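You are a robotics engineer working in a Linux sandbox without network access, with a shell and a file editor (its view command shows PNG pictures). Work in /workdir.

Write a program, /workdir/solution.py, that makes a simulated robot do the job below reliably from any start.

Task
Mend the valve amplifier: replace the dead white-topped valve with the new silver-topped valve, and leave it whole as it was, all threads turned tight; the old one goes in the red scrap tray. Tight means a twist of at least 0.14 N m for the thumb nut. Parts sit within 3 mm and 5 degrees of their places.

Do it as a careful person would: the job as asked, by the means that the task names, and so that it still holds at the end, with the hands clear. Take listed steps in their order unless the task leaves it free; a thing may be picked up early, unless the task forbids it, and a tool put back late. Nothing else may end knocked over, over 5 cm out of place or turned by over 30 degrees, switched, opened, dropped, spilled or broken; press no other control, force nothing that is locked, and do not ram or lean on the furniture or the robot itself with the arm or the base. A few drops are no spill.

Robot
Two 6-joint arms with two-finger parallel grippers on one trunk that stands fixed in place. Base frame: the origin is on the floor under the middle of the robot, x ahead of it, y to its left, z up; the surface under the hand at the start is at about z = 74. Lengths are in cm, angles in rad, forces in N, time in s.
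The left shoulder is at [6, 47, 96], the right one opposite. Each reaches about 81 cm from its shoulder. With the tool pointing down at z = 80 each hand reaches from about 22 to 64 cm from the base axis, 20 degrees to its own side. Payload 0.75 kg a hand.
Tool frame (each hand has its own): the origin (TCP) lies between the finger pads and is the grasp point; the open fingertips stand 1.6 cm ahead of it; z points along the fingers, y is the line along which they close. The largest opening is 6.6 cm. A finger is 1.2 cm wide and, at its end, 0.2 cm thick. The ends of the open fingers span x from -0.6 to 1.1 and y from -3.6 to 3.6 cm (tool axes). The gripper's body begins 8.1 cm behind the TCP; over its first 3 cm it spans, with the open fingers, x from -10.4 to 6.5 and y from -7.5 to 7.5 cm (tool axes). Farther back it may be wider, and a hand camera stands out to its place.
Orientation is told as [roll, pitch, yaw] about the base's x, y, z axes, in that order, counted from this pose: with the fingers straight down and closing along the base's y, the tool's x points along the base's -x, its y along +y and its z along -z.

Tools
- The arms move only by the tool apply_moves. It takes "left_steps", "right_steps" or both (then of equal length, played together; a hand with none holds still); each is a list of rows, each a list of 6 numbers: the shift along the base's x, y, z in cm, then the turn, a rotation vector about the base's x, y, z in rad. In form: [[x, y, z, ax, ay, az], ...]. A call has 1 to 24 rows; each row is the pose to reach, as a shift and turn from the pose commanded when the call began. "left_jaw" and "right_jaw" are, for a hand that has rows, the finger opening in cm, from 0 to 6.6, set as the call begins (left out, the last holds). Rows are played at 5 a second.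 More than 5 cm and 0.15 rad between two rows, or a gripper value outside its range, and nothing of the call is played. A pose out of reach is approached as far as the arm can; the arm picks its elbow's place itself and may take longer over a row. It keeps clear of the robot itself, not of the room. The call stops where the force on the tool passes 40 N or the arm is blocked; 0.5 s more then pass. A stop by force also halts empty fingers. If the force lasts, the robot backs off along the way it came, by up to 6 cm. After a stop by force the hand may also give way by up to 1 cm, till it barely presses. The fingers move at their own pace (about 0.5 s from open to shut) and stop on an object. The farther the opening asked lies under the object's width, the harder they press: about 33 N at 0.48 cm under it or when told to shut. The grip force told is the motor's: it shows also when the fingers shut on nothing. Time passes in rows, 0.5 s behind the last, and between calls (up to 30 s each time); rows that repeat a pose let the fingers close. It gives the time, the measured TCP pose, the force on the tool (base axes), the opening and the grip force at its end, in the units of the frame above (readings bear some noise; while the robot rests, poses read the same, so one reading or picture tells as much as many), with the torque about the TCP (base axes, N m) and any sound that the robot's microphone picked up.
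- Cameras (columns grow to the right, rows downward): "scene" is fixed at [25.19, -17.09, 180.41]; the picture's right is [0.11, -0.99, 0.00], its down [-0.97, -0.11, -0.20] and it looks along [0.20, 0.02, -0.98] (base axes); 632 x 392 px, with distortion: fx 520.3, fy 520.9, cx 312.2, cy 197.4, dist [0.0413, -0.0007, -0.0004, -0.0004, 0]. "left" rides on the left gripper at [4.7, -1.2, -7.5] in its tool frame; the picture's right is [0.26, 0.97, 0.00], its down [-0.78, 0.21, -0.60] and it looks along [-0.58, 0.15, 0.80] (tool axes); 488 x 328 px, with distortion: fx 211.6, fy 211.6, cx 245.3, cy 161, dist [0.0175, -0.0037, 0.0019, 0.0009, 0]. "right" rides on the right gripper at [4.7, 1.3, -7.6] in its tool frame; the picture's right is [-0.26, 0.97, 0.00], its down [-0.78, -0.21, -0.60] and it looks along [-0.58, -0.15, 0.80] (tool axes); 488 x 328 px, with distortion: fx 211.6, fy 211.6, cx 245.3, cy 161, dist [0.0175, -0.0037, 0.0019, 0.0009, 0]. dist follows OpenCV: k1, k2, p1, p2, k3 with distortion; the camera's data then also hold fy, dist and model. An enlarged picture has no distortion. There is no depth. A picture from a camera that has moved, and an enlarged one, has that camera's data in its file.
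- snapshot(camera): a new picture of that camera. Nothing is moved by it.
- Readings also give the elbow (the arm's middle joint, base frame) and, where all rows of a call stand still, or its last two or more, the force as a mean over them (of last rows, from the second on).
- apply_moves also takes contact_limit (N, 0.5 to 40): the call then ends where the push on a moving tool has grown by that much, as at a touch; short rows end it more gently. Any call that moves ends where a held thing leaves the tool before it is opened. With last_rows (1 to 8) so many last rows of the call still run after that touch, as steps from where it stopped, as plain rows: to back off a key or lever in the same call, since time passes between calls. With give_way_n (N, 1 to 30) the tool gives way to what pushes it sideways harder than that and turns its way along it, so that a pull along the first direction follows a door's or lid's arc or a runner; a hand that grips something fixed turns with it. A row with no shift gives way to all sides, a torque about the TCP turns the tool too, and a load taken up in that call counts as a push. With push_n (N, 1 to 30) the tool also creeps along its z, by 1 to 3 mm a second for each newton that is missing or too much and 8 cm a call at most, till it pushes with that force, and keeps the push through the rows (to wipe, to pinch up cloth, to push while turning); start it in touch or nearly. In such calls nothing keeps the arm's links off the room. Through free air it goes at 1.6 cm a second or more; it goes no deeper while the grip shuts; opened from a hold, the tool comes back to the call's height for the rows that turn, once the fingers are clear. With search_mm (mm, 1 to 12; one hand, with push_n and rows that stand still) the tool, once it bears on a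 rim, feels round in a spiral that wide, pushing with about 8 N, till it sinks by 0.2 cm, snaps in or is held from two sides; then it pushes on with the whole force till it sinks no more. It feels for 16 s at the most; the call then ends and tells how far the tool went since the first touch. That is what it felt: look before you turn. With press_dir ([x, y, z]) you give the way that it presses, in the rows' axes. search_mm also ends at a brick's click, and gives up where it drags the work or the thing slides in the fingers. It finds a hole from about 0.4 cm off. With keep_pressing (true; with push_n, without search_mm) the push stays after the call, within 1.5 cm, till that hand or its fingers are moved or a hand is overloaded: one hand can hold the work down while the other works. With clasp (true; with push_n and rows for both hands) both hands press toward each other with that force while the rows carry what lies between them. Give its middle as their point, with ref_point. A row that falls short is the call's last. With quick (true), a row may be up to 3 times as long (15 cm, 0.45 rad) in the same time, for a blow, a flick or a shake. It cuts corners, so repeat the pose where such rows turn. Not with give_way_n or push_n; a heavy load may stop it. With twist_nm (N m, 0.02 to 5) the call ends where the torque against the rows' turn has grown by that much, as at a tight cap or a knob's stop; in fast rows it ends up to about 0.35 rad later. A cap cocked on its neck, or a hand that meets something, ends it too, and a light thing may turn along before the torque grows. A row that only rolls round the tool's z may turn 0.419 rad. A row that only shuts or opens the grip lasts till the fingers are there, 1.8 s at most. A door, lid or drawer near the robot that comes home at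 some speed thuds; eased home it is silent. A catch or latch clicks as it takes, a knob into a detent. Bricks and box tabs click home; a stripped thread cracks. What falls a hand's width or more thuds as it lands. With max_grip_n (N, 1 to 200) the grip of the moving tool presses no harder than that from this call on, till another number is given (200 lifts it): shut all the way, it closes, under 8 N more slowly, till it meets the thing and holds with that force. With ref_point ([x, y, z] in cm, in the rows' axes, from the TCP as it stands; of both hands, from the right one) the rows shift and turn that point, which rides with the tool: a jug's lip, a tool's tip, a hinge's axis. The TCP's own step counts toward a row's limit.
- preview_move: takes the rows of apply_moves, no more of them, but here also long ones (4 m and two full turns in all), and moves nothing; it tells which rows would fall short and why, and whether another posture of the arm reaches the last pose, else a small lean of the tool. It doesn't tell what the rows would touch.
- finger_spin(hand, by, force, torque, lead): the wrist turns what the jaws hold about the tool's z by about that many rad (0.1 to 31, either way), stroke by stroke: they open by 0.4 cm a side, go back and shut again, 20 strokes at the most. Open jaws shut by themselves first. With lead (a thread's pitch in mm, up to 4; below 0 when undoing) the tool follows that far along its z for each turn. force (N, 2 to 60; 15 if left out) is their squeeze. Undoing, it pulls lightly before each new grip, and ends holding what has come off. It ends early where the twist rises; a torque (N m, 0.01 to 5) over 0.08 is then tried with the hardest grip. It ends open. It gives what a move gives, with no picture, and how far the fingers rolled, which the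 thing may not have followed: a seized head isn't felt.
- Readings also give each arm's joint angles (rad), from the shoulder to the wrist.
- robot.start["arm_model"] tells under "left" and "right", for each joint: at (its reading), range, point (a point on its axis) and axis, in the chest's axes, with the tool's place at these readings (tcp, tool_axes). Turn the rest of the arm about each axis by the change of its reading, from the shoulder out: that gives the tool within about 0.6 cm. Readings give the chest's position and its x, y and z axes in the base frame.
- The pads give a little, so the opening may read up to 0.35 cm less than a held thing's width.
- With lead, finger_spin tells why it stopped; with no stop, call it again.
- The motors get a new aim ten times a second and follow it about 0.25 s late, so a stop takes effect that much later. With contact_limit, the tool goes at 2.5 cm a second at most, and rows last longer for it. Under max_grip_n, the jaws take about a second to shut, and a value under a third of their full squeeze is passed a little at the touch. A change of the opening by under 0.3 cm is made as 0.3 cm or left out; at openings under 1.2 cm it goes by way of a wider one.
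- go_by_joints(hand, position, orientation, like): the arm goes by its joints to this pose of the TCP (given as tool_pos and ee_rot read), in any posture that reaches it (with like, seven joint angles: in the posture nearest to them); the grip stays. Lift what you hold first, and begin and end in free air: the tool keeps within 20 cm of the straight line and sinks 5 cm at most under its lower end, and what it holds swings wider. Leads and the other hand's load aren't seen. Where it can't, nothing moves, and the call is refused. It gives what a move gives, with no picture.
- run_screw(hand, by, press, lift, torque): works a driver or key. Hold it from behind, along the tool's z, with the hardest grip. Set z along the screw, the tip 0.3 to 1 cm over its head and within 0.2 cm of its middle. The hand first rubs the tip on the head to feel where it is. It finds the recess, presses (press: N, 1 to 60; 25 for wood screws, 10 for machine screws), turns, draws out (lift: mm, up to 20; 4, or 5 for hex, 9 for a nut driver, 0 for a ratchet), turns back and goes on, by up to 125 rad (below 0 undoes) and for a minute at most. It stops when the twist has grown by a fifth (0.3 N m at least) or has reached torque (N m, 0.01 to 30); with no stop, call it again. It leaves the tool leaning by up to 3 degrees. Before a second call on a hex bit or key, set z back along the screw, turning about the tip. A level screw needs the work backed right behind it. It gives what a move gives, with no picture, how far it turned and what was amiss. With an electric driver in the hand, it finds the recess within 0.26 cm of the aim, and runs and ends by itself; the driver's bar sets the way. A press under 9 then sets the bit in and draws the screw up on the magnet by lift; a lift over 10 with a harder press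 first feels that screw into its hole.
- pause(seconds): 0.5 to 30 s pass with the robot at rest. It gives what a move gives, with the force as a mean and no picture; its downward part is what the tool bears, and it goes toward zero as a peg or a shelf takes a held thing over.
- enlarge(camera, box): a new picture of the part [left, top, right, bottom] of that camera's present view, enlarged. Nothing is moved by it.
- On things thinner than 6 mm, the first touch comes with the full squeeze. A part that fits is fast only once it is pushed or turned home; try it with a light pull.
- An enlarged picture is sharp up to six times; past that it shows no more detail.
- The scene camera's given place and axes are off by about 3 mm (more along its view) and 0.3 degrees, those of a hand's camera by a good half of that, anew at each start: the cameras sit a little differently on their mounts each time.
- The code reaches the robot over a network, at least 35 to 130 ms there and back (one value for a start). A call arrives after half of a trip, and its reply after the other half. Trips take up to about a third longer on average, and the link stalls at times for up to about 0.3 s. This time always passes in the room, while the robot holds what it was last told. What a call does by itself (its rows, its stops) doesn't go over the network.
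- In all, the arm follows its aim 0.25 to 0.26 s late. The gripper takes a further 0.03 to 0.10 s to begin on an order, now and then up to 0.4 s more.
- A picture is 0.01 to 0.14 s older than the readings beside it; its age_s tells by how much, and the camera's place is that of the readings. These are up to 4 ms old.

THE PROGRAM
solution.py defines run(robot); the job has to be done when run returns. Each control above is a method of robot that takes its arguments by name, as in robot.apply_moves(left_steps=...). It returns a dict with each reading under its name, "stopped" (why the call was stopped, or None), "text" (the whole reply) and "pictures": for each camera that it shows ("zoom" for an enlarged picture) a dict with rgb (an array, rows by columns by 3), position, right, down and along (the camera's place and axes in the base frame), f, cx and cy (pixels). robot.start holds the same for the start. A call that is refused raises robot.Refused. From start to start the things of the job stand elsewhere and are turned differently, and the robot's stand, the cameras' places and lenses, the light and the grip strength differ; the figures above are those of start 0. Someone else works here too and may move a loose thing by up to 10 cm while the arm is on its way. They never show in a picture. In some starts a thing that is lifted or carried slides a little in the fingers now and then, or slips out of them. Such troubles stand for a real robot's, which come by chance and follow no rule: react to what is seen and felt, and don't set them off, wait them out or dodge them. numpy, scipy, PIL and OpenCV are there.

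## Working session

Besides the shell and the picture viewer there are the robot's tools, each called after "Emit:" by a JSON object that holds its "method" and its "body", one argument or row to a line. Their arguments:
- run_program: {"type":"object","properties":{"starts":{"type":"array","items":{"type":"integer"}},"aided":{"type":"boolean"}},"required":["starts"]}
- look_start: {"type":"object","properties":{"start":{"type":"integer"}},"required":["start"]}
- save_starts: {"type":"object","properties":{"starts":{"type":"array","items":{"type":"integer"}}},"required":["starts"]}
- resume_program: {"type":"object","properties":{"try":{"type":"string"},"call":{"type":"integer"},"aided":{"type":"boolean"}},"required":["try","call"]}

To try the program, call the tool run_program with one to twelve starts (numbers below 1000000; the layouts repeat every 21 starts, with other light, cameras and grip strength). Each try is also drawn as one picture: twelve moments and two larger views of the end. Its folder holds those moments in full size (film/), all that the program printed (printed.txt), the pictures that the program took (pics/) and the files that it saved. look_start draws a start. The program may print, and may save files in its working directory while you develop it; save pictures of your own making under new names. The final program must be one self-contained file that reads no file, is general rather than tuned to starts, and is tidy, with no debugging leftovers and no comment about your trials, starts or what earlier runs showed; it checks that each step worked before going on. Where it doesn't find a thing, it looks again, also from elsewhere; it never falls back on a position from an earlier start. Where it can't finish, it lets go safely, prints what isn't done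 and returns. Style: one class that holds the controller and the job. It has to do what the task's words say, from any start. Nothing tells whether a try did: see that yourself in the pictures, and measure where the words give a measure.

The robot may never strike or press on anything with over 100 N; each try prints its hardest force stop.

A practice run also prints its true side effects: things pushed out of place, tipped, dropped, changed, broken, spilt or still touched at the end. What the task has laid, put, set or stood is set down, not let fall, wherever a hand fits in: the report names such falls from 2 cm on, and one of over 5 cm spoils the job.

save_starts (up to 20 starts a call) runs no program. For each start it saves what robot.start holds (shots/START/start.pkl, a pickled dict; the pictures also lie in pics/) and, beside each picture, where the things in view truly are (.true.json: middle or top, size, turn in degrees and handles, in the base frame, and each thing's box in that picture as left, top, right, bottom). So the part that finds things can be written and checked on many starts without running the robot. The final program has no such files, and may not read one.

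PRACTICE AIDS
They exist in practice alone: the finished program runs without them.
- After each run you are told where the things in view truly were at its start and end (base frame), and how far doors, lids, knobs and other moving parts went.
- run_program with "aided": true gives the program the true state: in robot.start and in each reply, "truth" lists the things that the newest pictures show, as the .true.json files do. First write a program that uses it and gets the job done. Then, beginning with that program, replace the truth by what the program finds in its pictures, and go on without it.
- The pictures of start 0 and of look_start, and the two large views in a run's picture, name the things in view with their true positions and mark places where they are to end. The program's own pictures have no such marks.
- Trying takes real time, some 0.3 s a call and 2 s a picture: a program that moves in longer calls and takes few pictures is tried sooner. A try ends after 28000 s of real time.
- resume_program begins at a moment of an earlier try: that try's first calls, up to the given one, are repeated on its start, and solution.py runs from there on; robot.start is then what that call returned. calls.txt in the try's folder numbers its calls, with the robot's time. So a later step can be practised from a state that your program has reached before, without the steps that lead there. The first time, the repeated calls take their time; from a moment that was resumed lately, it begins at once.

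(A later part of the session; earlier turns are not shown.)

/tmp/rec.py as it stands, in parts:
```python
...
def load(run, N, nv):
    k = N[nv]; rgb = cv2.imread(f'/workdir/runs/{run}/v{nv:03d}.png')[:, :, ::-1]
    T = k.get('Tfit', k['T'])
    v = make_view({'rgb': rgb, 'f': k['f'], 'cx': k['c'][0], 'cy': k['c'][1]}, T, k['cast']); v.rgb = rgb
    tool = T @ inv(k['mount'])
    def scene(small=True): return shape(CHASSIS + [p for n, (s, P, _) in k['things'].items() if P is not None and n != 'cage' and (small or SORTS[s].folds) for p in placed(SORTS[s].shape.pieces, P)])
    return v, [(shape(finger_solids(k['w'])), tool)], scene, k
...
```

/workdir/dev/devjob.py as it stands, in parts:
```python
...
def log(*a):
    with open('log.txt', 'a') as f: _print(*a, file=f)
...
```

View /workdir/runs/109_start237/film.png

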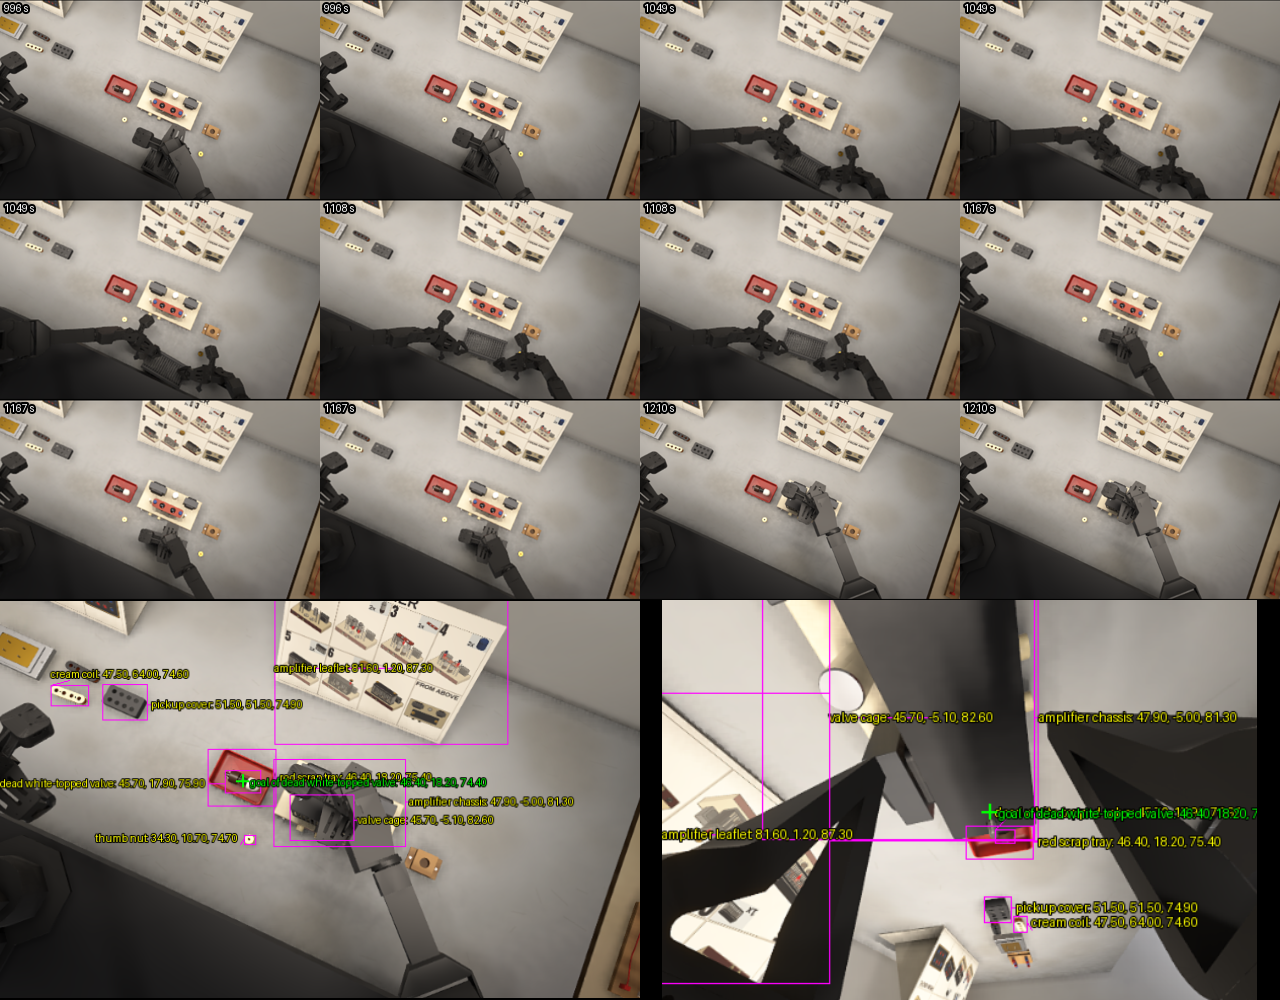

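```bash
cd /workdir; ls runs/109_start237 | head -30; sed -n 1,200p dev/harness.py
```

```text
calls.txt
d500.jpg
d503.jpg
d505.jpg
d506.jpg
d507.jpg
d508.jpg
d509.jpg
d510.jpg
d511.jpg
d515.jpg
d517.jpg
d518.jpg
d519.jpg
d520.jpg
d521.jpg
d522.jpg
d524.jpg
d528.jpg
d529.jpg
d530.jpg
d531.jpg
d532.jpg
d533.jpg
d534.jpg
d535.jpg
d536.jpg
d537.jpg
film
film.png

# ================================================================ development harness
import pickle, time, sys, os
np.set_printoptions(precision=2, suppress=True, linewidth=200)
SORTS = {k.name: k for k in (NUT, CAP, CAGE, RETAINER, VALVE, BLOCK, TRAY, AMPLIFIER)}
class Logged:
    def __init__(s, robot):
        s.r = robot; s.start = robot.start; s.Refused = robot.Refused; s.f = open('log.pkl', 'wb'); s.n = 0; s.truth = None
        s.put('start', {}, robot.start)
    def put(s, name, k, r):
        r = dict(r); r.pop('pictures', None)
        pickle.dump((s.n, name, k, r), s.f); s.f.flush(); s.n += 1
    def note(s, **k):
        pickle.dump((s.n - 1, 'note', k, {}), s.f); s.f.flush()
    def __getattr__(s, name):
        def f(**k):
            r = getattr(s.r, name)(**k); s.put(name, k, r)
            if name == 'enlarge': s.truth = r.get('truth')
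            if r.get('heard'): log('     heard:', r['heard'], 'call', s.n - 1)
            if r.get('stopped') or 'out of reach' in r['text']:
                log('     STOPPED:', r['stopped'], [l for l in r['text'].split('\n') if not l.startswith(('left_', 'right_', 'chest'))])
            return r
        return f
def draw(view, items, colours=((0, 255, 0), (255, 0, 255), (0, 255, 255))):
    im = np.ascontiguousarray(view.rgb[:, :, ::-1]).copy()
    for (body, T, screens), c in zip(items, colours):
        for u in outline(body, T, view, screens).pixels: cv2.circle(im, (int(u[0] * 8), int(u[1] * 8)), 4, c, -1, cv2.LINE_AA, 3)
    return im
_make_view = make_view
def make_view(picture, T, cast):
    v = _make_view(picture, T, cast); v.rgb = picture['rgb']; return v
_print = print; LOG = []; STRICT = False
def log(*a):
    with open('log.txt', 'a') as f: _print(*a, file=f)
_recognise = recognise
def recognise(sort, view, screens, *a, **k):
    t = time.time(); f = _recognise(sort, view, screens, *a, **k)
    if hasattr(view, 'nv') and not hasattr(view, 'T0'):
        log(f'  v{view.nv} recognise {sort.name} {f.score:.2f}', *((f.T[:3, 3], f.T[:3, 2], f'n{f.support:.0f}') if f.score else ()), f'{time.time()-t:.1f}s')
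        if f.score: cv2.imwrite(f's{view.nv:03d}.jpg', draw(view, [(sort.shape, f.T, screens)]))
    return f
_tint = tint
def tint(view, points, colour):
    t = _tint(view, points, colour)
    if len(points) <= 121: log(f'  v{view.nv} tint {t.sum()/121:.2f} of {len(points)}')
    return t
class Dev(Mender):
    nv = 0; base = 0
    def say(self, *a): log(f'[{self.now["time"]:.0f}s c{self.robot.n - 1 + self.base}]', *a)
    def look(self, hand, focus=None, radius=None):
        v = super().look(hand, focus, radius); v.nv = self.nv; self.nv += 1; self.last = v
        cv2.imwrite(f'v{v.nv:03d}.png', v.rgb[:, :, ::-1])
        self.robot.note(nv=v.nv, view=hand.name, T=v.T, tool=self.where(hand), w=self.width(hand), f=v.f, c=v.c, cast=v.cast, bench=self.bench(), mount=hand.mount,
                        held=hand.held and hand.held.name, grip=hand.grip, things={n: (t.sort.name, t.T, t.fitted) for n, t in self.things.items()})
        return v
    def calibrate(self, hand):
        m = hand.mount; f = super().calibrate(hand); log('  mount', hand.name, f'{f.score:.2f}', hand.mount[:3, 3] - m[:3, 3]); return f
    def locate(self, hand, views, *a, **k):
        before = self.where(hand); t = time.time(); f = super().locate(hand, views, *a, **k); d = gap(inv(f.T) @ before, before)
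        log(f'  v{views[0].nv} locate {hand.name[0]} {f.score:.2f} n{f.support:.0f} far {f.surprise*2:.1f}', d[:3], np.degrees(d[3:]).round(1), '' if f.good else 'BAD')
        for v in views:
            self.robot.note(nv=v.nv, Tfit=v.T, score=f.score, good=f.good)
            cv2.imwrite(f'd{v.nv:03d}.jpg', draw(v, [(self.scene(), pose() if f.good else f.T, self.screens(hand))]))
        return f
    def spot(self, hand, thing, view, *a, **k):
        T = thing.T; f = super().spot(hand, thing, view, *a, **k); d = gap(f.T, T)
        log(f'  v{view.nv} spot {thing.name} {f.score:.2f} n{f.support:.0f}', f.T[:3, 3], 'by', d[:3], np.degrees(d[3:]).round(1), '' if f.good else 'BAD')
        cv2.imwrite(f'p{view.nv:03d}.jpg', draw(view, [(thing.sort.shape, f.T, self.screens(hand))]))
        return f
    def inspect(self, hand, views, *a, **k):
        f = super().inspect(hand, views, *a, **k); d = offset(inv(self.where(hand)) @ f.T @ inv(hand.taken), pose(), PAD)
        log(f'  v{views[-1].nv} inspect {hand.held.name} {f.score:.2f} n{f.support:.0f}', d[:3], np.degrees(d[3:]).round(1), '' if f.good else 'BAD')
        cv2.imwrite(f'i{views[-1].nv:03d}.jpg', draw(views[-1], [(hand.held.sort.shape, f.T, self.screens(hand, False)), (self.scene(), pose(), self.screens(hand))]))
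        return f
    def force(self, hand): return np.array(self.now[hand.name + '_contact_force'])
    def plan(self, thing, *a, **k):
        t = time.time(); p = super().plan(thing, *a, **k)
        self.say('plan', thing.name, f'{p.cost:.2f} {time.time()-t:.1f}s', *((p.hand.name, self.solve(p.hand, thing.T @ p.grip) if thing.T is not None else '', '->', p.goal[:3, 3], self.solve(p.hand, p.goal @ p.grip)) if p.cost < np.inf else ()))
        return p
    def trim(self, hand, goal, point=PAD, *a, **k):
        e = lambda: moved(self.where(hand), point) - moved(goal, point); a0 = e(); n = self.robot.n; super().trim(hand, goal, point, *a, **k)
        log('  trim', a0, '->', e(), np.degrees(gap(self.where(hand), goal)[3:]).round(1), self.robot.n - n, 'calls')
    def settle(self, hand, goal, point, *a, **k):
        super().settle(hand, goal, point, *a, **k); log('  settled', moved(self.where(hand), point) - moved(goal, point), self.force(hand))
    def grasp(self, hand, thing, *a, **k):
        try: return super().grasp(hand, thing, *a, **k)
        finally: self.say('grasp', thing.name, self.width(hand), self.force(hand))
    def height_over(self, hand, seat):
        m = hand.held.sort.mouth; j = moved(self.where(hand) @ hand.grip, m) - moved(seat, m); h = super().height_over(hand, seat)
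        self.say(f'height {hand.held.name} seen {h:.2f} joints', j, 'force', self.force(hand)); return h
    def release(self, hand, T):
        self.say('release', hand.held.name, 'off', gap(self.where(hand) @ hand.grip, T)[:3], 'force', self.force(hand)); return super().release(hand, T)
    def recover(self):
        import traceback; self.say('RECOVER', traceback.format_exc().strip().split('\n')[-1]); super().recover()
    def attempt(self, step, *a):
        if STRICT: step(*a); return True
        return super().attempt(step, *a)
    def go(self, first, last=99):
        for k, (label, step, *a) in list(enumerate(self.steps()))[first:last]:
            self.say(f'==== {k} {label}'); 
            if not self.attempt(step, *a): self.say('GAVE UP'); break
            self.save(str(k + 1))
        if last == 99:
            for hand in self.hands: self.attempt(self.withdraw, hand)
            self.say('END')
    def tighten(self, hand, nut, *a):
        n = self.robot.n; self.twists = []; r = super().tighten(hand, nut, *a); self.say('tighten', r, np.array(self.twists), self.width(hand), self.now[hand.name + '_gripper_force']); return r
    def roll(self, hand, *a, **k):
        super().roll(hand, *a, **k); self.twists.append(self.twist(hand))
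    twists = []
    def play(self, hand, commands, jaw=None):
        q0, c0 = self.joints(hand), hand.command
        try: super().play(hand, commands, jaw)
        finally: self.robot.note(play=hand.name, q0=q0, c0=c0, q=self.joints(hand), c=hand.command, way=hand.way.copy(), rows=len(commands), jaw=jaw, held=hand.held and hand.held.name, by=[sys._getframe(i).f_code.co_name for i in (1, 2, 3)], t=self.now['time'])
    def seek_seated(self, hand, thing):
        r = super().seek_seated(hand, thing)
        if r: self.say('SEATED', thing.name, thing.T[:3, 3])
        return r
    def stroke(self, hand, angle):
        z = self.where(hand)[2, 3]; r = super().stroke(hand, angle)
        self.say('stroke', f'{self.joints(hand)[5]:.2f}', self.width(hand), self.now[hand.name + '_torque'][2], self.force(hand), f'tips {z - 1.68 - NUT_Z:.2f} -> {self.where(hand)[2, 3] - 1.68 - NUT_Z:.2f}')
        return r
    def save(self, name):
        st = {k: v for k, v in self.__dict__.items() if k not in ('robot', 'last')}; st['now'] = {k: v for k, v in self.now.items() if k != 'pictures'}
        st['base'] = self.robot.n - 1 + self.base; pickle.dump(st, open(f'state_{name}.pkl', 'wb')); self.say('CHECKPOINT', name)
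    @classmethod
    def resume(cls, robot, path):
        s = cls.__new__(cls); s.__dict__.update(pickle.load(open(path, 'rb'))); s.robot = robot
        for t in s.things.values(): t.sort = SORTS[t.sort.name]; t.__dict__.setdefault('unrest', .04)
        for h in s.hands: h.__dict__.setdefault('balked', [])
        return s
    def true(self, *words):
        for t in self.robot.truth or []:
            if any(w in t['name'] for w in words): log('     truth', t['name'], np.array(t['centre']) - self.bench()[:3, 3], t.get('yaw'), t.get('tilt'))
```

```bash
cd /workdir; cat src/e_control.py
```

```text
# ------------------------------------------------------------------------------------------------- robot
# A Kalman filter holds, for each arm, its joints' zero errors, their bending under weight, its shoulder's
# place and what is left over in the present posture, and last the amplifier's place and heading.

TABLE, BODY_X, COLUMN, NEAR_X, FAR_X = 74 * EZ, 12, 13, 24, 63
PLINTH = shape(solid([-20, -70, 0], [17.6, 70, 84.8]))
ARM_DOUBT = np.array([.012, .025, .03, .03, .04, .03, 0, .015, .015, .02, .03, 0, .4, .4, .3])
POSTURE_DOUBT = np.array([.003, .004, .005, .008, .008, .01])
COMPLIANCE = np.array([11, 3, 3, 13, 13, 0]) * 1e-5
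ROLL, HOVER, OVER = np.eye(6)[5], .6, pose(9.7 * EZ, rot(np.pi * EY))
STROKE, THREAD, LEAD, TIGHT, TOUCH = 2.88, 38., .0127, .14, 12


class Trouble(Exception):
    """A step did not go as it should."""


class Mender:
    def __init__(self, robot):
        self.robot, self.now = robot, robot.start
        self.state = np.zeros(46)
        self.cov = np.diag(np.r_[ARM_DOUBT, POSTURE_DOUBT, ARM_DOUBT, POSTURE_DOUBT, np.zeros(4)] ** 2)
        self.right, self.left = self.new_hand('right', 1), self.new_hand('left', -1)
        self.hands = self.right, self.left
        self.things, self.dead = {}, None
        self.add('cage', CAGE, pose(DECK_Z * EZ))
        self.add('retainer', RETAINER, pose(RETAINER_Z * EZ))
        for name, side in ('right', -1), ('left', 1):
            self.add(name + ' nut', NUT, pose([0, side * NUT_Y, NUT_Z]))
            self.add(name + ' cap', CAP, pose([0, side * CAP_Y, CAP_Z]))
            self.add(name + ' valve', VALVE, pose([0, side * VALVE_Y, SOCKET_Z]))
        for name, sort in ('block', BLOCK), ('tray', TRAY), ('new valve', VALVE):
            self.add(name, sort)

    def add(self, name, sort, seat=None):
        """A thing has a pose T, which is None while it is held or missing; then last tells where it was.

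        Of a nut, screwed tells by what angle it is on its thread.
        """
        self.things[name] = Record(name=name, sort=sort, seat=seat, T=seat, fitted=seat is not None, last=None,
                                   unrest=.04, screwed=THREAD)

    def holder(self, thing):
        return next((hand for hand in self.hands if hand.held is thing), None)

    def by_top(self, thing):
        """Whether a thing is a valve that is held from above."""
        return thing.sort is VALVE and self.right.held is thing and tilt(self.right.grip) > 2.6

    def new_hand(self, name, side):
        picture = self.now['pictures'][name]
        read = pose(self.now[name + '_tool_pos'],
                    Rotation.from_euler('xyz', self.now[name + '_ee_rot']).as_matrix() @ DOWN)
        return Record(name=name, side=side, slot=0 if side > 0 else 21,
                      shoulder=SHOULDER * [1, side, 1] + self.now['chest position'],
                      mount=inv(read) @ camera_pose(picture), f=picture['f'], cast=colour_cast(picture['rgb']),
                      c=np.array([picture['cx'], picture['cy']]), size=np.array(picture['rgb'].shape[1::-1]),
                      command=None, way=np.zeros(6), adrift=True, held=None, taken=None, grip=None, balked=[])

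    # ------------------------------------------------------------------------------- where the hands are

    def joints(self, hand):
        return np.delete(self.now[hand.name + '_joint angles'], 2)

    def width(self, hand):
        return self.now[hand.name + '_grip_width']

    def bench(self, state=None):
        """The bench frame in the robot's base frame."""
        state = self.state if state is None else state
        return pose(TABLE + state[42:45]) @ turned(state[45])

    def errors(self, hand, q, state):
        """An arm's shoulder in the bench frame, and how far its joints truly are from their readings q."""
        own = state[hand.slot:hand.slot + 21]
        return (inv(self.bench(state)) @ pose(hand.shoulder + own[12:15]),
                own[:6] + own[6:12] * burden(q, hand.side) + own[15:])

    def where(self, hand, q=None, state=None):
        """The tool's true pose in the bench frame."""
        q = self.joints(hand) if q is None else q
        shoulder, bend = self.errors(hand, q, self.state if state is None else state)
        return shoulder @ forward(q + bend, hand.side)[0]

    def solve(self, hand, goal):
        """The joint readings with which the tool is truly at goal."""
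        q = self.joints(hand)
        for _ in range(3):
            shoulder, bend = self.errors(hand, q, self.state)
            q = inverse(inv(shoulder) @ goal, hand.side, LOWEST[2] + .02 + bend[2]) - bend
        return q

    def forget_posture(self, hand, turn):
        """Let the errors that belong to one posture fade, after the joints have turned so far."""
        keep, fresh, span = np.ones(46), np.zeros(46), slice(hand.slot + 15, hand.slot + 21)
        keep[span], fresh[span] = np.exp(-turn / .5), POSTURE_DOUBT ** 2
        self.state = self.state * keep
        self.cov = self.cov * np.outer(keep, keep) + np.diag(fresh * (1 - keep ** 2))

    # -------------------------------------------------------------------------------------------- moving

    def act(self, control, **arguments):
        before = [self.joints(hand) for hand in self.hands]
        self.now = getattr(self.robot, control)(**arguments)
        for hand, q in zip(self.hands, before):
            self.forget_posture(hand, norm(self.joints(hand) - q))
            if self.now['stopped']:
                self.lose_command(hand)

    def lose_command(self, hand):
        """After a stop the commanded poses of both hands are the measured ones."""
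        hand.command, hand.way, hand.adrift = self.joints(hand), np.zeros(6), True

    def eased(self, hand):
        """The command with which an arm stays as it is; aimed past its friction, it would creep on."""
        if not (hand.adrift or hand.way.any()):
            return hand.command
        q, hand.way = self.joints(hand), np.zeros(6)
        return q + lag(q, hand.side, 0)

    def anchor(self, hand):
        """Command the pose that a hand is in, so that later rows count from a known command."""
        command = self.eased(hand)
        T = forward(command, hand.side)[0]
        self.act('go_by_joints', hand=hand.name, position=list(T[:3, 3] + hand.shoulder),
                 orientation=list(Rotation.from_matrix(T[:3, :3] @ DOWN).as_euler('xyz')),
                 like=list(np.insert(command, 2, 0)))
        if not self.now['stopped']:
            hand.command, hand.adrift = command, False

    def play(self, hand, commands, jaw=None):
        """Send joint commands as rows, split where they are too long."""
        rows, last = [], hand.command
        for command in commands:
            step = gap(forward(command, hand.side)[0], forward(last, hand.side)[0])
            rolls_only = np.allclose(command[:5], last[:5])
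            parts = abs(command[5] - last[5]) / .4 if rolls_only else max(norm(step[:3]) / 4.5, norm(step[3:]) / .135)
            rows += list(np.linspace(last, command, int(parts) + 2)[1:])
            last = command
        options = {} if jaw is None else {hand.name + '_jaw': jaw}
        for first in range(0, len(rows), 24):
            batch, origin = rows[first:first + 24], forward(hand.command, hand.side)[0]
            options[hand.name + '_steps'] = [list(gap(forward(row, hand.side)[0], origin)) for row in batch]
            self.act('apply_moves', **options)
            hand.command = batch[-1]
            if self.now['stopped'] or 'out of reach' in self.now['text']:
                self.lose_command(hand)
                if self.now['stopped'] or np.abs(hand.command - batch[-1]).max() > .1:
                    raise Trouble(f'the {hand.name} arm was stopped ({self.now["stopped"] or "out of reach"})')

    def follow(self, hand, path, jaw=None):
        """Take the joints along a path of readings, allowing for weight and friction."""
        commands, last = [], self.joints(hand)
        for q in path:
            moving = np.abs(q - last) > .0012
            hand.way, last = np.where(moving, np.sign(q - last), hand.way), np.where(moving, q, last)
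            commands.append(q + lag(q, hand.side, hand.way))
        self.play(hand, commands, jaw)

    def inch(self, hand, change, rows=2):
        """Turn some joints a little, while friction keeps the others exactly where they are."""
        q, moving = self.joints(hand), np.abs(change) > .0008
        way = np.where(moving, np.sign(change), hand.way)
        command = hand.command + lag(q, hand.side, way) - lag(q, hand.side, hand.way)
        hand.way = way
        self.play(hand, np.linspace(command, command + change * moving, rows + 1)[1:])

    def straight(self, hand, start, goal, pace):
        step = gap(goal, start)
        count = int(max(norm(step[:3]) / pace, norm(step[3:]) / min(.11, .06 * pace))) + 1
        return [self.solve(hand, shifted(start, step * (k + 1) / count)) for k in range(count)]

    def glide(self, hand, goal, pace=1.):
        """Move in a straight line, by pace cm a row."""
        path = self.straight(hand, self.where(hand), goal, pace)
        if not (within_range(path, .07) and np.abs(np.diff([self.joints(hand)] + path, axis=0)).max() < 1):
            raise Trouble(f'the {hand.name} arm cannot go straight there')
        self.follow(hand, path)

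    def rise(self, hand, height, pace=1.5):
        self.glide(hand, shifted(self.where(hand), height * EZ), pace)

    def set_jaw(self, hand, opening):
        self.play(hand, [self.eased(hand)] * 2, jaw=opening)

    def roll(self, hand, angle):
        """Turn the last joint by an angle."""
        self.play(hand, [hand.command + ROLL * angle])

    # ------------------------------------------------------------------------------------------ planning

    def scene(self, without=None, small=True):
        """The shape of all that is known to stand on the bench, or of all but the small round parts."""
        return shape(CHASSIS + [piece for thing in self.things.values()
                                if thing.T is not None and thing is not without and (small or thing.sort.folds)
                                for piece in placed(thing.sort.shape.pieces, thing.T)])

    def other_hand(self, hand):
        other = self.left if hand is self.right else self.right
        body = [solid(*corners)[0] for corners in HAND_BOXES]
        return placed(finger_solids(self.width(other)) + body, self.where(other))

    def clearance(self, points, T, scene):
        """The room to spare round some points of a hand at T; there is none at the robot's own body."""
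        spots, room = moved(T, points[:, :3]), points[:, 3]
        under, based = (spots[:, 2] - room).min() + .3, moved(self.bench(), spots)
        column = np.hypot(based[:, 0] - SHOULDER[0], np.abs(based[:, 1]) + SHOULDER[1]).min()
        if under < 0 or based[:, 0].min() < BODY_X or column < COLUMN or distance(PLINTH, based).min() < 0:
            return -1
        return min(under, (distance(scene, spots) - room).min())

    def swings(self, hand, start, goal):
        """Paths of the joints between two poses: with the tool going straight, and with each joint turning evenly."""
        first, last = self.joints(hand) if start is None else self.solve(hand, start), self.solve(hand, goal)
        ends = [self.where(hand, q)[:3, 3] for q in (first, last)]
        arc = np.linspace(first, last, int(max(norm(ends[1] - ends[0]) / 3, np.abs(last - first).max() / .12)) + 2)
        yield [pose(place, self.where(hand, q)[:3, :3]) for place, q in zip(np.linspace(*ends, len(arc)), arc)], arc
        yield [self.where(hand, q) for q in arc], arc

    def travel(self, hand, goal, jaw=None):
        """Go to a pose by a short way over whatever stands in between, and with a load by the lowest one.

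        If the other hand is close by to begin with, it is enough to get no closer.
        """
        if hand.adrift:
            self.anchor(hand)
        jaw = None if hand.held else jaw
        here, points = self.where(hand), hand_points(max(self.width(hand), jaw or 0))
        scene, other = self.scene(), shape(self.other_hand(hand))
        if hand.held:
            load = hand.held.sort.points
            points = np.vstack([points, np.c_[moved(hand.grip, load[:, :3]), load[:, 3]]])

        def apart(T):
            return (distance(other, moved(T, points[:, :3])) - points[:, 3]).min()

        least = min(1.4, apart(here) - .3)
        rises = (np.arange(0, max(1, 35 - T[2, 3]), 2.5) for T in (here, goal))
        heights, care = np.array([here[2, 3], goal[2, 3]]), 3 * bool(hand.held)
        for first, last in sorted(product(*rises), key=lambda rise: norm(rise) + care * max(heights + rise)):
            up, over = shifted(here, first * EZ), shifted(goal, last * EZ)
            for poses, arc in self.swings(hand, up if first else None, over):
                if all(self.clearance(points, T, scene) > 1.4 and apart(T) > least for T in poses):
                    swing = [self.solve(hand, T) for T in poses[1:]]
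                    path = self.straight(hand, here, up, 2.5) * bool(first) + swing
                    path += (swing[-1:] + self.straight(hand, over, goal, 2)) * bool(last)
                    if within_range(path, .07) and np.abs(swing - arc[1:]).max() < .6:
                        return self.follow(hand, path, jaw=jaw)
        raise Trouble(f'the {hand.name} arm has no free way')

    def effort(self, hand, T, opening, scene, lift=0., askew=.02):
        """How awkward it is to work at T and to go straight up from there; infinite if it cannot be done.

        Poses in which the hand has already had trouble count as awkward, so that it tries another way.
        """
        points, ahead = hand_points(opening), moved(self.bench() @ T, HAND_BODY)[:, 0]
        if ahead.min() < BODY_X + 2 or self.clearance(points, T, scene) < 0:
            return np.inf
        path = [self.solve(hand, shifted(T, height * EZ)) for height in (0, lift, lift + 4)]
        if not within_range(path, .04) or np.abs(path[2] - path[0]).max() > 1:
            return np.inf
        poses = [self.where(hand, q) for q in path]
        leaning = max(norm(gap(P, T)[3:]) for P in poses[:2])
        room = -1 if leaning > askew else min(self.clearance(points, P, scene) for P in poses)
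        margins = (HIGHEST - path[0])[[1, 2, 4]]
        cramped = max(0, .8 - room) + np.maximum([.1, .3, .1] - margins, 0) @ [20, 4, 20] + .1 * abs(path[0][5])
        troubles = sum(norm(gap(T, P) * [1, 1, .2, 12, 12, 12]) < 3 for P in hand.balked)
        return np.inf if room < 0 else 20 * leaning + cramped + .3 * max(0, ahead.max() - FAR_X) + 1.5 * troubles

    def plan(self, thing, grips, goals, hands):
        """The easiest hand, grip and goal for a thing, of grips and goals given with their own costs.

        A round thing arrives turned about its axis as suits the grip. Where the fingers reach below a thing,
        it is let go a little above its goal.
        """
        sort, scene, best = thing.sort, self.scene(without=thing), Record(cost=np.inf)

        def effort(hand, T, grip, give):
            short = lacking(T @ grip, sort.opening) * bool(give)
            return np.inf if short > give else short + self.effort(
                hand, shifted(T @ grip, short * EZ), sort.opening, scene, sort.guided * (T[2, 3] > 2), sort.askew)

        holder, goals = self.holder(thing), sorted(goals, key=lambda goal: goal[0])
        takes = [(cost + 3 * (hand is self.left), hand, grip) for hand in hands for cost, grip in grips]
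        if holder:
            takes = [(0, holder, inv(holder.grip)) for _, grip in grips if abs(tilt(grip) - tilt(holder.grip)) < .3][:1]
        for so_far, hand, grip in sorted(takes, key=lambda take: take[0]):
            if not holder and so_far < best.cost:
                so_far += effort(hand, thing.T, grip, 0)
            spin = turned(0 if sort.folds else wrapped(np.arctan2(grip[0, 1], grip[1, 1]), np.pi))
            for cost, goal in takewhile(lambda goal: so_far + goal[0] < best.cost - .1, goals):
                cost += so_far + effort(hand, goal @ spin, grip, 1)
                if cost < best.cost:
                    best = Record(cost=cost, hand=hand, grip=grip, goal=goal @ spin)
        return best

    def parking(self, thing, spot):
        """Free places on the table for a thing, each with a cost for lying off a spot or its mirror image.

        A long part stays the way round that it is on the amplifier, and may have to go farther for room.
        """
        sort, scene, places = thing.sort, self.scene(without=thing), []
        radius, yaws = (20, [0]) if sort.folds else (8, headings(8))
        for step, side, yaw in product(square(radius, 4), (1, -1), yaws):
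            T = pose(([*spot, 0] + step) * [1, side, 1]) @ turned(yaw) @ sort.rests[0]
            points = moved(T, sort.points[:, :3])
            if distance(scene, points).min() > 3 and moved(self.bench(), points)[:, 0].min() > NEAR_X:
                places.append((.3 * norm(step) + (side < 0), T))
        return places

    def in_front(self, x, y, z, yaw=0., lean=0.):
        """A pose of the tool given in the robot's base frame, leaning the way that its camera looks."""
        return inv(self.bench()) @ pose([x, y, z]) @ grip_pose(0, yaw, -lean)

    def stand_by(self, hand):
        self.travel(hand, self.in_front(27, -40 * hand.side, 104, .3 * hand.side), jaw=6.6)
```

```bash
cd /workdir; cat > /tmp/fl.py <<'E'
import pickle, sys, numpy as np
np.set_printoptions(precision=1, suppress=True, linewidth=200)
run, a, b = sys.argv[1], int(sys.argv[2]), int(sys.argv[3])
f = open(f'/workdir/runs/{run}/log.pkl', 'rb')
while True:
    try: n, name, k, r = pickle.load(f)
    except EOFError: break
    if a <= n <= b and name in ('apply_moves', 'go_by_joints'):
        h = 'L' if 'left_steps' in k or k.get('hand') == 'left' else 'R'
        print(n, h, f'{r["time"]:.0f}', 'R', np.array(r['right_tool_pos']), np.array(r['right_contact_force']), 'L', np.array(r['left_tool_pos']), np.array(r['left_contact_force']), np.round(r['left_joint angles'], 2).tolist() if len(sys.argv) > 4 else '', 'STOP' if r['stopped'] else '')
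E
python3 /tmp/fl.py 109_start237 12 44 j
```

```text
13 R 1030 R [ 26.1 -23.1  87.4] [ 6.8  2.6 -3.1] L [ 26.9  40.3 105.2] [-0.8 -0.2  0.1] [0.31, -0.44, 0.0, 2.03, 0.0, 1.58, 0.04] 
14 R 1031 R [ 25.2 -23.9  86.7] [ 5.8  2.8 -3.2] L [ 26.9  40.3 105.2] [ 0.7  0.  -0.4] [0.31, -0.44, 0.0, 2.03, 0.0, 1.58, 0.04] 
17 L 1033 R [ 25.2 -24.   86.7] [ 4.3  2.6 -3.2] L [ 26.9  40.3 105.2] [-0.7  0.8 -2.7] [0.31, -0.44, 0.0, 2.03, 0.0, 1.58, 0.04] 
18 L 1038 R [ 25.2 -24.   86.7] [ 2.7  2.2 -3.1] L [27.6 -5.2 86.7] [-4.   8.3  2.4] [1.03, 0.55, 0.0, 1.62, 0.92, 0.56, 0.24] 
21 R 1041 R [ 25.2 -24.1  79.7] [-5.2 -2.3  4.4] L [27.7 -5.3 86.8] [-3.3  7.4  3.1] [1.03, 0.55, 0.0, 1.62, 0.92, 0.56, 0.24] 
22 L 1043 R [ 25.3 -24.1  79.7] [-3.2 -1.7  4.2] L [27.8 -5.2 79.9] [-0.5 -0.1  2.4] [1.02, 0.69, 0.0, 1.64, 1.18, 0.48, -0.05] 
23 R 1044 R [ 25.3 -22.6  79.7] [-4.4 -3.1  4.3] L [27.8 -5.2 79.9] [-0.2  0.4  2.9] [1.02, 0.69, 0.0, 1.64, 1.18, 0.48, -0.05] 
24 L 1045 R [ 25.4 -22.6  79.7] [-4.4 -3.1  4.1] L [27.5 -6.7 79.8] [-4.7  9.4  5.9] [1.05, 0.72, 0.0, 1.58, 1.13, 0.48, 0.02] 
25 R 1046 R [ 25.3 -22.5  79.8] [-0.2 -2.4 -7.2] L [27.6 -6.7 79.7] [-4.3 10.2  4. ] [1.04, 0.72, 0.0, 1.58, 1.13, 0.48, 0.02] 
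26 L 1046 R [ 25.4 -22.6  79.8] [ 0.3 -4.2 -7.9] L [27.7 -6.7 79.8] [ 1.6  2.3 -6.5] [1.04, 0.72, 0.0, 1.58, 1.13, 0.48, 0.01] 
27 R 1047 R [ 25.4 -22.5  79.8] [ 0.4 -7.2 -4.9] L [27.8 -6.7 79.9] [ 1.2  2.9 -7.7] [1.04, 0.72, 0.0, 1.58, 1.13, 0.48, 0.01] 
28 L 1048 R [ 25.5 -22.5  79.8] [ 0.5 -7.6 -5.6] L [27.8 -6.7 79.9] [ 1.5  6.3 -8.3] [1.04, 0.72, 0.0, 1.58, 1.13, 0.48, 0.02] 
29 R 1049 R [ 25.5 -22.5  79.9] [  3.5 -10.6  -6.9] L [27.8 -6.7 79.9] [ 1.6  7.5 -7.1] [1.04, 0.72, 0.0, 1.58, 1.13, 0.48, 0.02] 
30 L 1050 R [ 25.5 -22.5  79.9] [  2.4 -11.9  -7.2] L [27.9 -6.7 80. ] [ 4.6  7.2 -5.5] [1.04, 0.72, 0.0, 1.58, 1.14, 0.48, 0.0] 
31 R 1050 R [ 26.6 -22.1  79.8] [-10.7 -23.5  12.2] L [28.7 -6.3 80. ] [ 6.6  9.9 -6. ] [1.02, 0.72, 0.0, 1.58, 1.14, 0.48, -0.0] 
32 L 1051 R [ 26.8 -21.9  79.8] [ -4.6 -15.8   7.1] L [28.8 -6.1 80. ] [ 6.5 -0.1 -8.7] [1.01, 0.72, 0.0, 1.58, 1.14, 0.5, -0.02] 
33 R 1052 R [ 28.3 -21.2  79.8] [ -9.6 -20.9   9.2] L [29.9 -5.4 79.9] [ 6.3  6.9 -8.8] [0.99, 0.72, 0.0, 1.58, 1.14, 0.51, -0.02] 
34 L 1053 R [ 28.4 -20.9  79.8] [ -5.5 -14.8   6.4] L [30.1 -5.1 80. ] [ 3.1  5.5 -8.2] [0.98, 0.72, 0.0, 1.58, 1.14, 0.53, -0.04] 
35 R 1054 R [ 29.8 -20.1  79.8] [-10.  -22.9  12.3] L [31.5 -4.4 80. ] [ 6.4  8.  -8. ] [0.95, 0.72, 0.0, 1.58, 1.14, 0.53, -0.05] 
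36 L 1054 R [ 29.9 -19.9  79.8] [ -5.3 -14.6   7. ] L [31.6 -4.1 80. ] [ 4.8  3.6 -7.9] [0.94, 0.72, 0.0, 1.58, 1.14, 0.56, -0.07] 
37 R 1055 R [ 31.4 -19.1  79.8] [ -9.5 -21.4  10.8] L [32.9 -3.5 80. ] [ 5.5  8.2 -7.9] [0.91, 0.72, 0.0, 1.58, 1.14, 0.56, -0.07] 
38 L 1056 R [ 31.4 -18.8  79.8] [ -4.3 -13.9   5.2] L [32.7 -3.1 80. ] [ 0.3  6.5 -8.9] [0.91, 0.72, 0.0, 1.58, 1.12, 0.58, -0.07] 
39 R 1057 R [ 32.9 -18.1  79.8] [ -9.2 -19.3   6.9] L [34.  -2.4 79.9] [ 1.5 13.5 -6. ] [0.88, 0.72, 0.0, 1.58, 1.11, 0.58, -0.07] 
40 L 1058 R [ 33.  -17.9  79.8] [ -5.3 -14.2   5.2] L [34.  -2.2 79.9] [-8.  17.5  5.8] [0.87, 0.72, 0.0, 1.57, 1.12, 0.61, -0.1] 
41 R 1058 R [ 35.  -17.6  79.8] [ -8.2 -22.8   8.8] L [34.  -2.  79.9] [-14.5  26.7  11. ] [0.87, 0.73, 0.0, 1.57, 1.11, 0.62, -0.1] 
42 L 1060 R [ 35.2 -17.5  79.7] [-0.7 -0.3 -1.1] L [33.9 -1.9 79.9] [-3.8  5.6  4.5] [0.86, 0.72, 0.0, 1.57, 1.1, 0.64, -0.1] STOP
43 R 1060 R [ 35.2 -17.5  79.7] [-0.3  0.2 -1.3] L [33.9 -1.9 80. ] [-2.1  3.   2.8] [0.86, 0.72, 0.0, 1.57, 1.1, 0.63, -0.11] 
44 R 1062 R [ 35.1 -17.6  82.8] [ 3.2  2.4 -5.9] L [33.9 -1.9 80. ] [-2.1  2.3  2.8] [0.86, 0.72, 0.0, 1.57, 1.1, 0.63, -0.11] 
```

```bash
cd /workdir; cat src/c_models.py; cat > /tmp/cc.py <<'E'
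import pickle, sys, numpy as np
sys.path.insert(0, '/workdir/dev')
exec(open('/workdir/dev/devjob.py').read())
E
cat /tmp/cl.py
```

```text
# ------------------------------------------------------------------------------------------------ models
# The bench frame lies on the table under the middle of the cage, with y along the cage and the knobs
# toward -x. A part's own frame lies in the middle of the face that it is seated on.

NUT_Y, CAP_Y, VALVE_Y = 7.8, 5.6, 2.4
DECK_Z, SOCKET_Z, RETAINER_Z, CAP_Z, NUT_Z, BLOCK_Z = 3.8, 4.2, 11.02, 11.32, 13.5, 2.26
PINS = circle(8, span=(-np.pi / 8, 15 * np.pi / 8)) * .87


def chassis():
    pieces = (box([-4.02, -13, 0], [9.52, 13, DECK_Z], .32)
              + marks(line([-4.03, -12.5, 3.685], [-4.03, 12.5, 3.685], -EX, -EX))
              + box([5.24, 3.4, DECK_Z], [7.76, 11, 9.49]) + solid([4.2, 4.3, DECK_Z], [9.1, 10.2, 9])
              + box([5.24, -11.19, DECK_Z], [7.76, -5.22, 8.3]) + solid([4.2, -10.8, DECK_Z], [9.1, -5.9, 7.8])
              + rod([6.81, -.79, DECK_Z], 1.26, 4.76, rounding=.05, top=24))
    for y in (1.8, 6.2):
        pieces += rod([-4.02, y, 2.54], .84, 1.13, -EX, .08, False, top=20)
    for side in (1, -1):
        pieces += marks(line([-4.03, side * 12.82, .7], [-4.03, side * 12.82, 3.1], -EX, -EX))
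        for y, radius, shoulder, pin, tip in ((CAP_Y, .45, RETAINER_Z, .23, 12.5), (NUT_Y, .4, 13.3, .25, 14.65)):
            pieces += rod([0, side * y, DECK_Z], radius, shoulder - DECK_Z, top=14, step=.5)
            pieces += rod([0, side * y, shoulder], pin, tip - shoulder - .15, step=.2)
            pieces += marks(ring([0, side * y, tip], .14, 10, flat=True))
        socket = np.array([0, side * VALVE_Y, SOCKET_Z])
        pieces += rod(socket - .4 * EZ, 1.67, .4, rounding=.05, top=32, step=0)
        pieces += marks(ring(socket, .4, 16, flat=True), *[ring(socket + pin, .15, 6, flat=True) for pin in PINS])
    return pieces


def retainer():
    (edges, planes), = box([-1.8, -6.6, 0], [1.8, 6.6, .3], corner=1, bottom=True, upright=False, step=.2)
    corners = [ring([x, y, z], 1, 6, face, crease=False, span=(k * np.pi / 2, (k + 1) * np.pi / 2))
               for k, (x, y) in enumerate([(.8, 5.6), (-.8, 5.6), (-.8, -5.6), (.8, -5.6)])
               for z, face in ((.3, EZ), (0, -EZ))]
    holes = [ring([0, side * y, .3], radius, count, flat=True)
             for y, radius, count in ((VALVE_Y, 1.03, 24), (CAP_Y, .3, 12)) for side in (1, -1)]
    return [(np.vstack([edges] + corners + holes), planes)]


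def valve():
    return (rod([0, 0, 0], 1.48, 2, rounding=.03, top=32, bottom=32, step=.2) + rod([0, 0, 2], 1.41, 3.7, step=.3)
            + ball([0, 0, 5.77], 1.41, 48) + rod([0, 0, 5.7], .8, 1.1, step=0)
            + rod([0, 0, 0], .39, 1.4, -EZ, .15, False, top=12))


def tray():
    rim = marks(line([4.5, -5.7, 2.8], [4.5, 5.7, 2.8], EZ, EZ), line([-3.7, 6.5, 2.8], [3.7, 6.5, 2.8], EZ, EZ))
    half = rim + solid([4.2, -6.4, 0], [4.4, 6.4, 2.7]) + solid([-4.4, 6.2, 0], [4.4, 6.4, 2.7])
    return half + placed(half, turned(np.pi)) + solid([-4.2, -6.2, 0], [4.2, 6.2, .38])


def nut():
    hub = marks(*[ring([0, 0, z], radius, count, -EZ) for z, radius, count in ((0, .68, 20), (.42, 1.07, 32))],
                ring([0, 0, 0], .27, 16, -EZ, flat=True), ring([0, 0, 1.46], .27, 16, flat=True))
    return rod([0, 0, .42], 1.07, 1.04, rounding=.05, top=32, step=.15) + rod([0, 0, 0], .68, .42, step=.15) + hub


def cap():
    return (rod([0, 0, 0], .75, 1.53, crease=False, top=24, bottom=24, step=.12)
            + marks(ring([0, 0, 1.68], .6, 20), ring([0, 0, 0], .28, 16, -EZ, flat=True)))


def resting(sort, slant):
    """A thing's pose on the table when its z axis slants so far toward x, with its spot over the origin."""
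    T = pose(R=rot(slant * EY)) @ pose(-sort.spot * EZ)
    return shifted(T, -moved(T, sort.shape.edges[:, :3])[:, 2].min() * EZ)


def kind(name, pieces, **traits):
    """A sort of thing. Its traits:
    clear: the share of its outline that shows even in a poor picture; wary: how much more ends a search for it;
    folds: its symmetry about z, 0 if round;
    slants, propped: the angles of its z axis in which it rests by itself, the usual one first, and against a thing;
    colour: its chroma, or None if it is just dark; spot, size: where on its axis, and how widely, that shows;
    level: how high over the table that is when it rests;
    width, opening: how wide it is in the fingers, and how far they open for it;
    hold, waist: how high the fingers take it from above and from the side;
    entry, started, guided: how high over its seat it meets its guide, is surely on it, and is clear of it;
    mouth: its point that meets the guide; askew: how far the tool may lean from its grip.
    """
    body, entry = shape(pieces), traits.get('entry', 0)
    points = np.c_[body.edges[::3, :3], np.abs(body.edges[::3, 12])]
    middle = (points[:, :3].min(0) + points[:, :3].max(0)) / 2
    usual = dict(clear=.48, wary=0, folds=0, slants=(0,), propped=(), spot=0, started=entry - .28, guided=entry,
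                 mouth=np.zeros(3), askew=.02)
    sort = Record(**usual | traits, name=name, shape=body, points=points, middle=middle,
                  span=(norm(points[:, :3] - middle, axis=1) + points[:, 3]).max())
    sort.rests = [resting(sort, slant) if slant else pose() for slant in sort.slants + sort.propped]
    return sort


CHASSIS = chassis()
NUT = kind('thumb nut', nut(), slants=(0, .75, np.pi / 2, np.pi), clear=.38, colour=(.22, -1), spot=.95, size=1,
           level=1.3, width=2.1, opening=3.3, hold=1.5, waist=.95, entry=1.15, askew=.22)
CAP = kind('cap', cap(), slants=(0, np.pi / 2, np.pi), clear=.38, colour=(-.5, .55), spot=.8, size=.75, level=1.2,
           width=1.3, opening=2.8, hold=1.5, waist=.8, entry=1.18)
CAGE = kind('cage', box([-2.8, -9, 0], [2.8, 9, 9.7], corner=.37, bottom=True)
            + marks(*[ring([0, y, 9.7], .31, 12, flat=True) for y in (NUT_Y, -NUT_Y)]), slants=(0, np.pi / 2),
            propped=(.45, -.45, 1.12, -1.12), clear=.55, wary=.2, folds=2, colour=None, spot=4.85, size=3, level=8,
            width=5.55, opening=6.6, hold=7.4, entry=1.35, guided=10.85, mouth=9.5 * EZ)
RETAINER = kind('retainer', retainer(), folds=2, colour=(.8, -.15), size=2, level=.3, width=3.5, opening=4.8, hold=1,
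                entry=1.48)
VALVE = kind('valve', valve(), slants=(np.pi / 2,), clear=.35, colour=(.25, -.04), spot=1, size=1.3, level=1.7,
             width=2.8, opening=4.3, hold=4.5, waist=3.3, entry=1.4, started=.92, mouth=-1.4 * EZ)
BLOCK = kind('wooden block', box([-2.38, -2.38, .63], [2.38, 2.38, BLOCK_Z], corner=.22, crease=True)
             + box([-2.39, -3.79, 0], [2.39, 3.79, .63], .05, bottom=True, upright=False)
             + marks(ring([0, 0, BLOCK_Z], 1.1, 32, flat=True)), folds=2, colour=(.38, -.5), size=2.4, level=2)
TRAY = kind('scrap tray', tray(), folds=2, colour=(1.1, 0), size=4, level=2)
AMPLIFIER = kind('amplifier', CHASSIS + placed(CAGE.shape.pieces, pose(DECK_Z * EZ)), folds=1, colour=None, size=3,
                 level=12)

# -------------------------------------------------------------------------------------------------- arms
# Poses of an arm are counted from its shoulder; side is 1 for the right arm and -1 for the left one.

SHOULDER, UPPER_ARM, FOREARM, WRIST = np.array([6., -47, 0]), np.array([5.955, 0, 30]), 30., 19.98
LOWEST = np.array([-2.9, -1.7, .6, -2.95, .3, -2.95])
HIGHEST = np.array([2.9, 1.15, 2.6, 2.95, 2.12, 2.95])
PAD, TIPS = .6 * EZ, pose(-.12 * EX)
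HAND_BOXES = (([-3, -7.5, -11.3], [3, 7.5, -8.1]), ([-3, -3, -23], [3, 3, -12]),
              ([-11.3, -2.4, -15.5], [-5.5, 2.4, -10]), ([4.3, -2.6, -9.6], [6.5, 2.6, -7.4]))
HAND_BODY = np.vstack([skin(*corners) for corners in HAND_BOXES])


def forward(q, side):
    """The tool's pose, and a point and the direction of each joint's axis."""
    T, points, axes = pose(), [], []
    links = (0 * EZ, 0 * EZ, UPPER_ARM, FOREARM * EZ, 0 * EZ, 0 * EZ)
    for link, axis, angle in zip(links, (side * EZ, EY, EY, side * EZ, EY, side * EZ), q):
        T = T @ pose(link, rot(axis * angle))
        points.append(T[:3, 3])
        axes.append(T[:3, :3] @ axis)
    return T @ pose(WRIST * EZ), np.array(points), np.array(axes)


def jacobian(q, side, point):
    """How a point of the tool shifts and turns with each joint."""
    T, points, axes = forward(q, side)
    return np.c_[np.cross(axes, moved(T, point) - points), axes].T


def inverse(T, side, straightest):
    """Joint angles for a pose. Where the elbow would be too straight, the tool leans about its pads."""
    pad, R, hand, upper = moved(T, PAD), T[:3, :3], WRIST + PAD[2], norm(UPPER_ARM)
    kink = np.arctan2(UPPER_ARM[0], UPPER_ARM[2])
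    reach = upper ** 2 + FOREARM ** 2 + 2 * upper * FOREARM * np.cos(straightest - kink)
    allowed = np.arccos(np.clip((pad @ pad + hand ** 2 - reach) / (2 * hand * norm(pad)), -1, 1))
    R = rot(unit(np.cross(R[:, 2], pad)) * max(0, np.arccos(R[:, 2] @ unit(pad)) - allowed)) @ R
    wrist = pad - hand * R[:, 2]
    heading = np.arctan2(wrist[1], wrist[0])
    elbow = kink + np.arccos(np.clip((wrist @ wrist - upper ** 2 - FOREARM ** 2) / (2 * upper * FOREARM), -1, 1))
    arm = UPPER_ARM + FOREARM * rot(elbow * EY)[:, 2]
    pitch = np.arctan2(norm(wrist[:2]), wrist[2]) - np.arctan2(arm[0], arm[2])
    M = (rot(heading * EZ) @ rot((pitch + elbow) * EY)).T @ R
    return np.array([side * heading, pitch, elbow, side * np.arctan2(M[1, 2], M[0, 2]),
                     np.arccos(np.clip(M[2, 2], -1, 1)), side * np.arctan2(M[2, 1], -M[2, 0])])


def within_range(q, slack=0.):
    return bool(np.all((np.array(q) > LOWEST - slack) & (np.array(q) < HIGHEST + slack)))


def burden(q, side):
    """How hard the hand's weight turns each joint, about 1 at most."""
    return -jacobian(q, side, -8 * EZ)[2] / [1, 50, 30, 12, 12, np.inf]


def lag(q, side, way):
    """How far past q a joint has to be aimed, for weight and friction, if it arrives going a given way."""
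    load = burden(q, side)
    friction = np.array([.0025, .004, .003, .0025, .004, .003]) + np.abs(load) * [0, .0125, .003, .001, .001, 0]
    return way * friction - load * [0, .02, .009, .002, .002, 0]


def finger_edges(width):
    ends = (([-.05, -.007, 1.672], [.7, -.007, 1.66]), ([-.207, .007, 1.527], [-1.462, .355, -2]),
            ([.829, .329, 1.55], [1.316, 1.308, -.8]))
    return shape(marks(*[line(*(np.array(pair) + width / 2 * EY) * [1, side, 1], EX - EZ, EX - EZ, step=.1)
                         for pair in ends for side in (1, -1)]))


def finger_solids(width):
    tip = [*product((-.24, .93), (-.08, .35), [1.76]), *product((-2.8, 2.4), (.42, 3.4), [-5.5])]
    root = [(x, y, z) for x, z in ((2.1, -3.3), (2.95, -4.3), (3.2, -6.8), (-2.8, -6.8), (-2.8, -5.5))
            for y in (.17, 3.4)]
    return [hull((np.array(corners) + width / 2 * EY) * [1, side, 1])[0] for corners in (tip, root) for side in (1, -1)]


@lru_cache(maxsize=16)
def hand_points(width):
    """Points on the hand, each with the room that it needs."""
    tip = np.array(list(product((-.16, .35, .85), (0, .27), [1.68], [0])))
    root = np.array(list(product((-2.7, 0, 2.9), (.4, 3.3), [-5.5], [.7])))
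    finger = np.linspace(tip, root, 10).reshape(-1, 4) + [0, width / 2, 0, 0]
    return np.vstack([finger, finger * [1, -1, 1, 1], np.c_[HAND_BODY, np.full(len(HAND_BODY), 1.2)]])


def lacking(T, width):
    """How far the tool has to be raised from T for its fingers to be above the table."""
    return max(0, -moved(T, hand_points(width)[:, :3])[:, 2].min())


def grip_pose(height, yaw, lean=0.):
    """The tool with its pads on the z axis, leaning about the line that they close along."""
    return pose(height * EZ, rot(yaw * EZ) @ DOWN @ rot(lean * EY)) @ pose(-PAD)


def clasp_pose(side, R, cage, spot, apart=0.):
    """The open tool, leaning outward, with its lower fingertip at a spot on an end of the cage."""
    tip = np.array([.35, -3.3 * np.sign(R[2, 1]), 1.68])
    return pose(moved(cage, spot - side * (9 + apart) * EY), R) @ pose(-tip)


import os; os.chdir('/tmp')
exec(open('/workdir/dev/devjob.py').read())
m = Mender.__new__(Mender); m.__dict__.update(pickle.load(open('/workdir/runs/107_start237/state_14.pkl', 'rb')))
for t in m.things.values(): t.sort = SORTS[t.sort.name]
c = m.things['cage']
for x, y, yaw in ((23.1, -14.2, -5), (22.5, -3, 0), (25, -3, 20), (26, -20, -25), (28, 8, 10), (28,-5,50), (30, -10, 80)):
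  for flip in (pose(), OVER):
    T = turned(np.radians(yaw)) @ CAGE.rests[1] @ flip
    c.T = shifted(T, (moved(inv(m.bench()), [x, y, 0]) - moved(T, CAGE.middle)) * [1, 1, 0])
    fall = np.arctan2(-c.T[2, 0], c.T[2, 2]); out = []
    for way in [(8.3 * EZ + .5 * np.sign(fall) * EX, fall), (1.4 * EZ, 0), (8.3 * EZ, 0)]:
        t = time.time(); w = m.carriage(c, *way)
        out.append(f'{w.cost:.1f} {time.time() - t:.0f}s' + ('' if w.cost == np.inf else f' to {moved(m.bench() @ w.path[-1], CAGE.middle)[:2].round(0)}'))
        if w.cost < np.inf: break
    print(x, y, yaw, 'top', c.T[:2, 2], out, flush=True)
```

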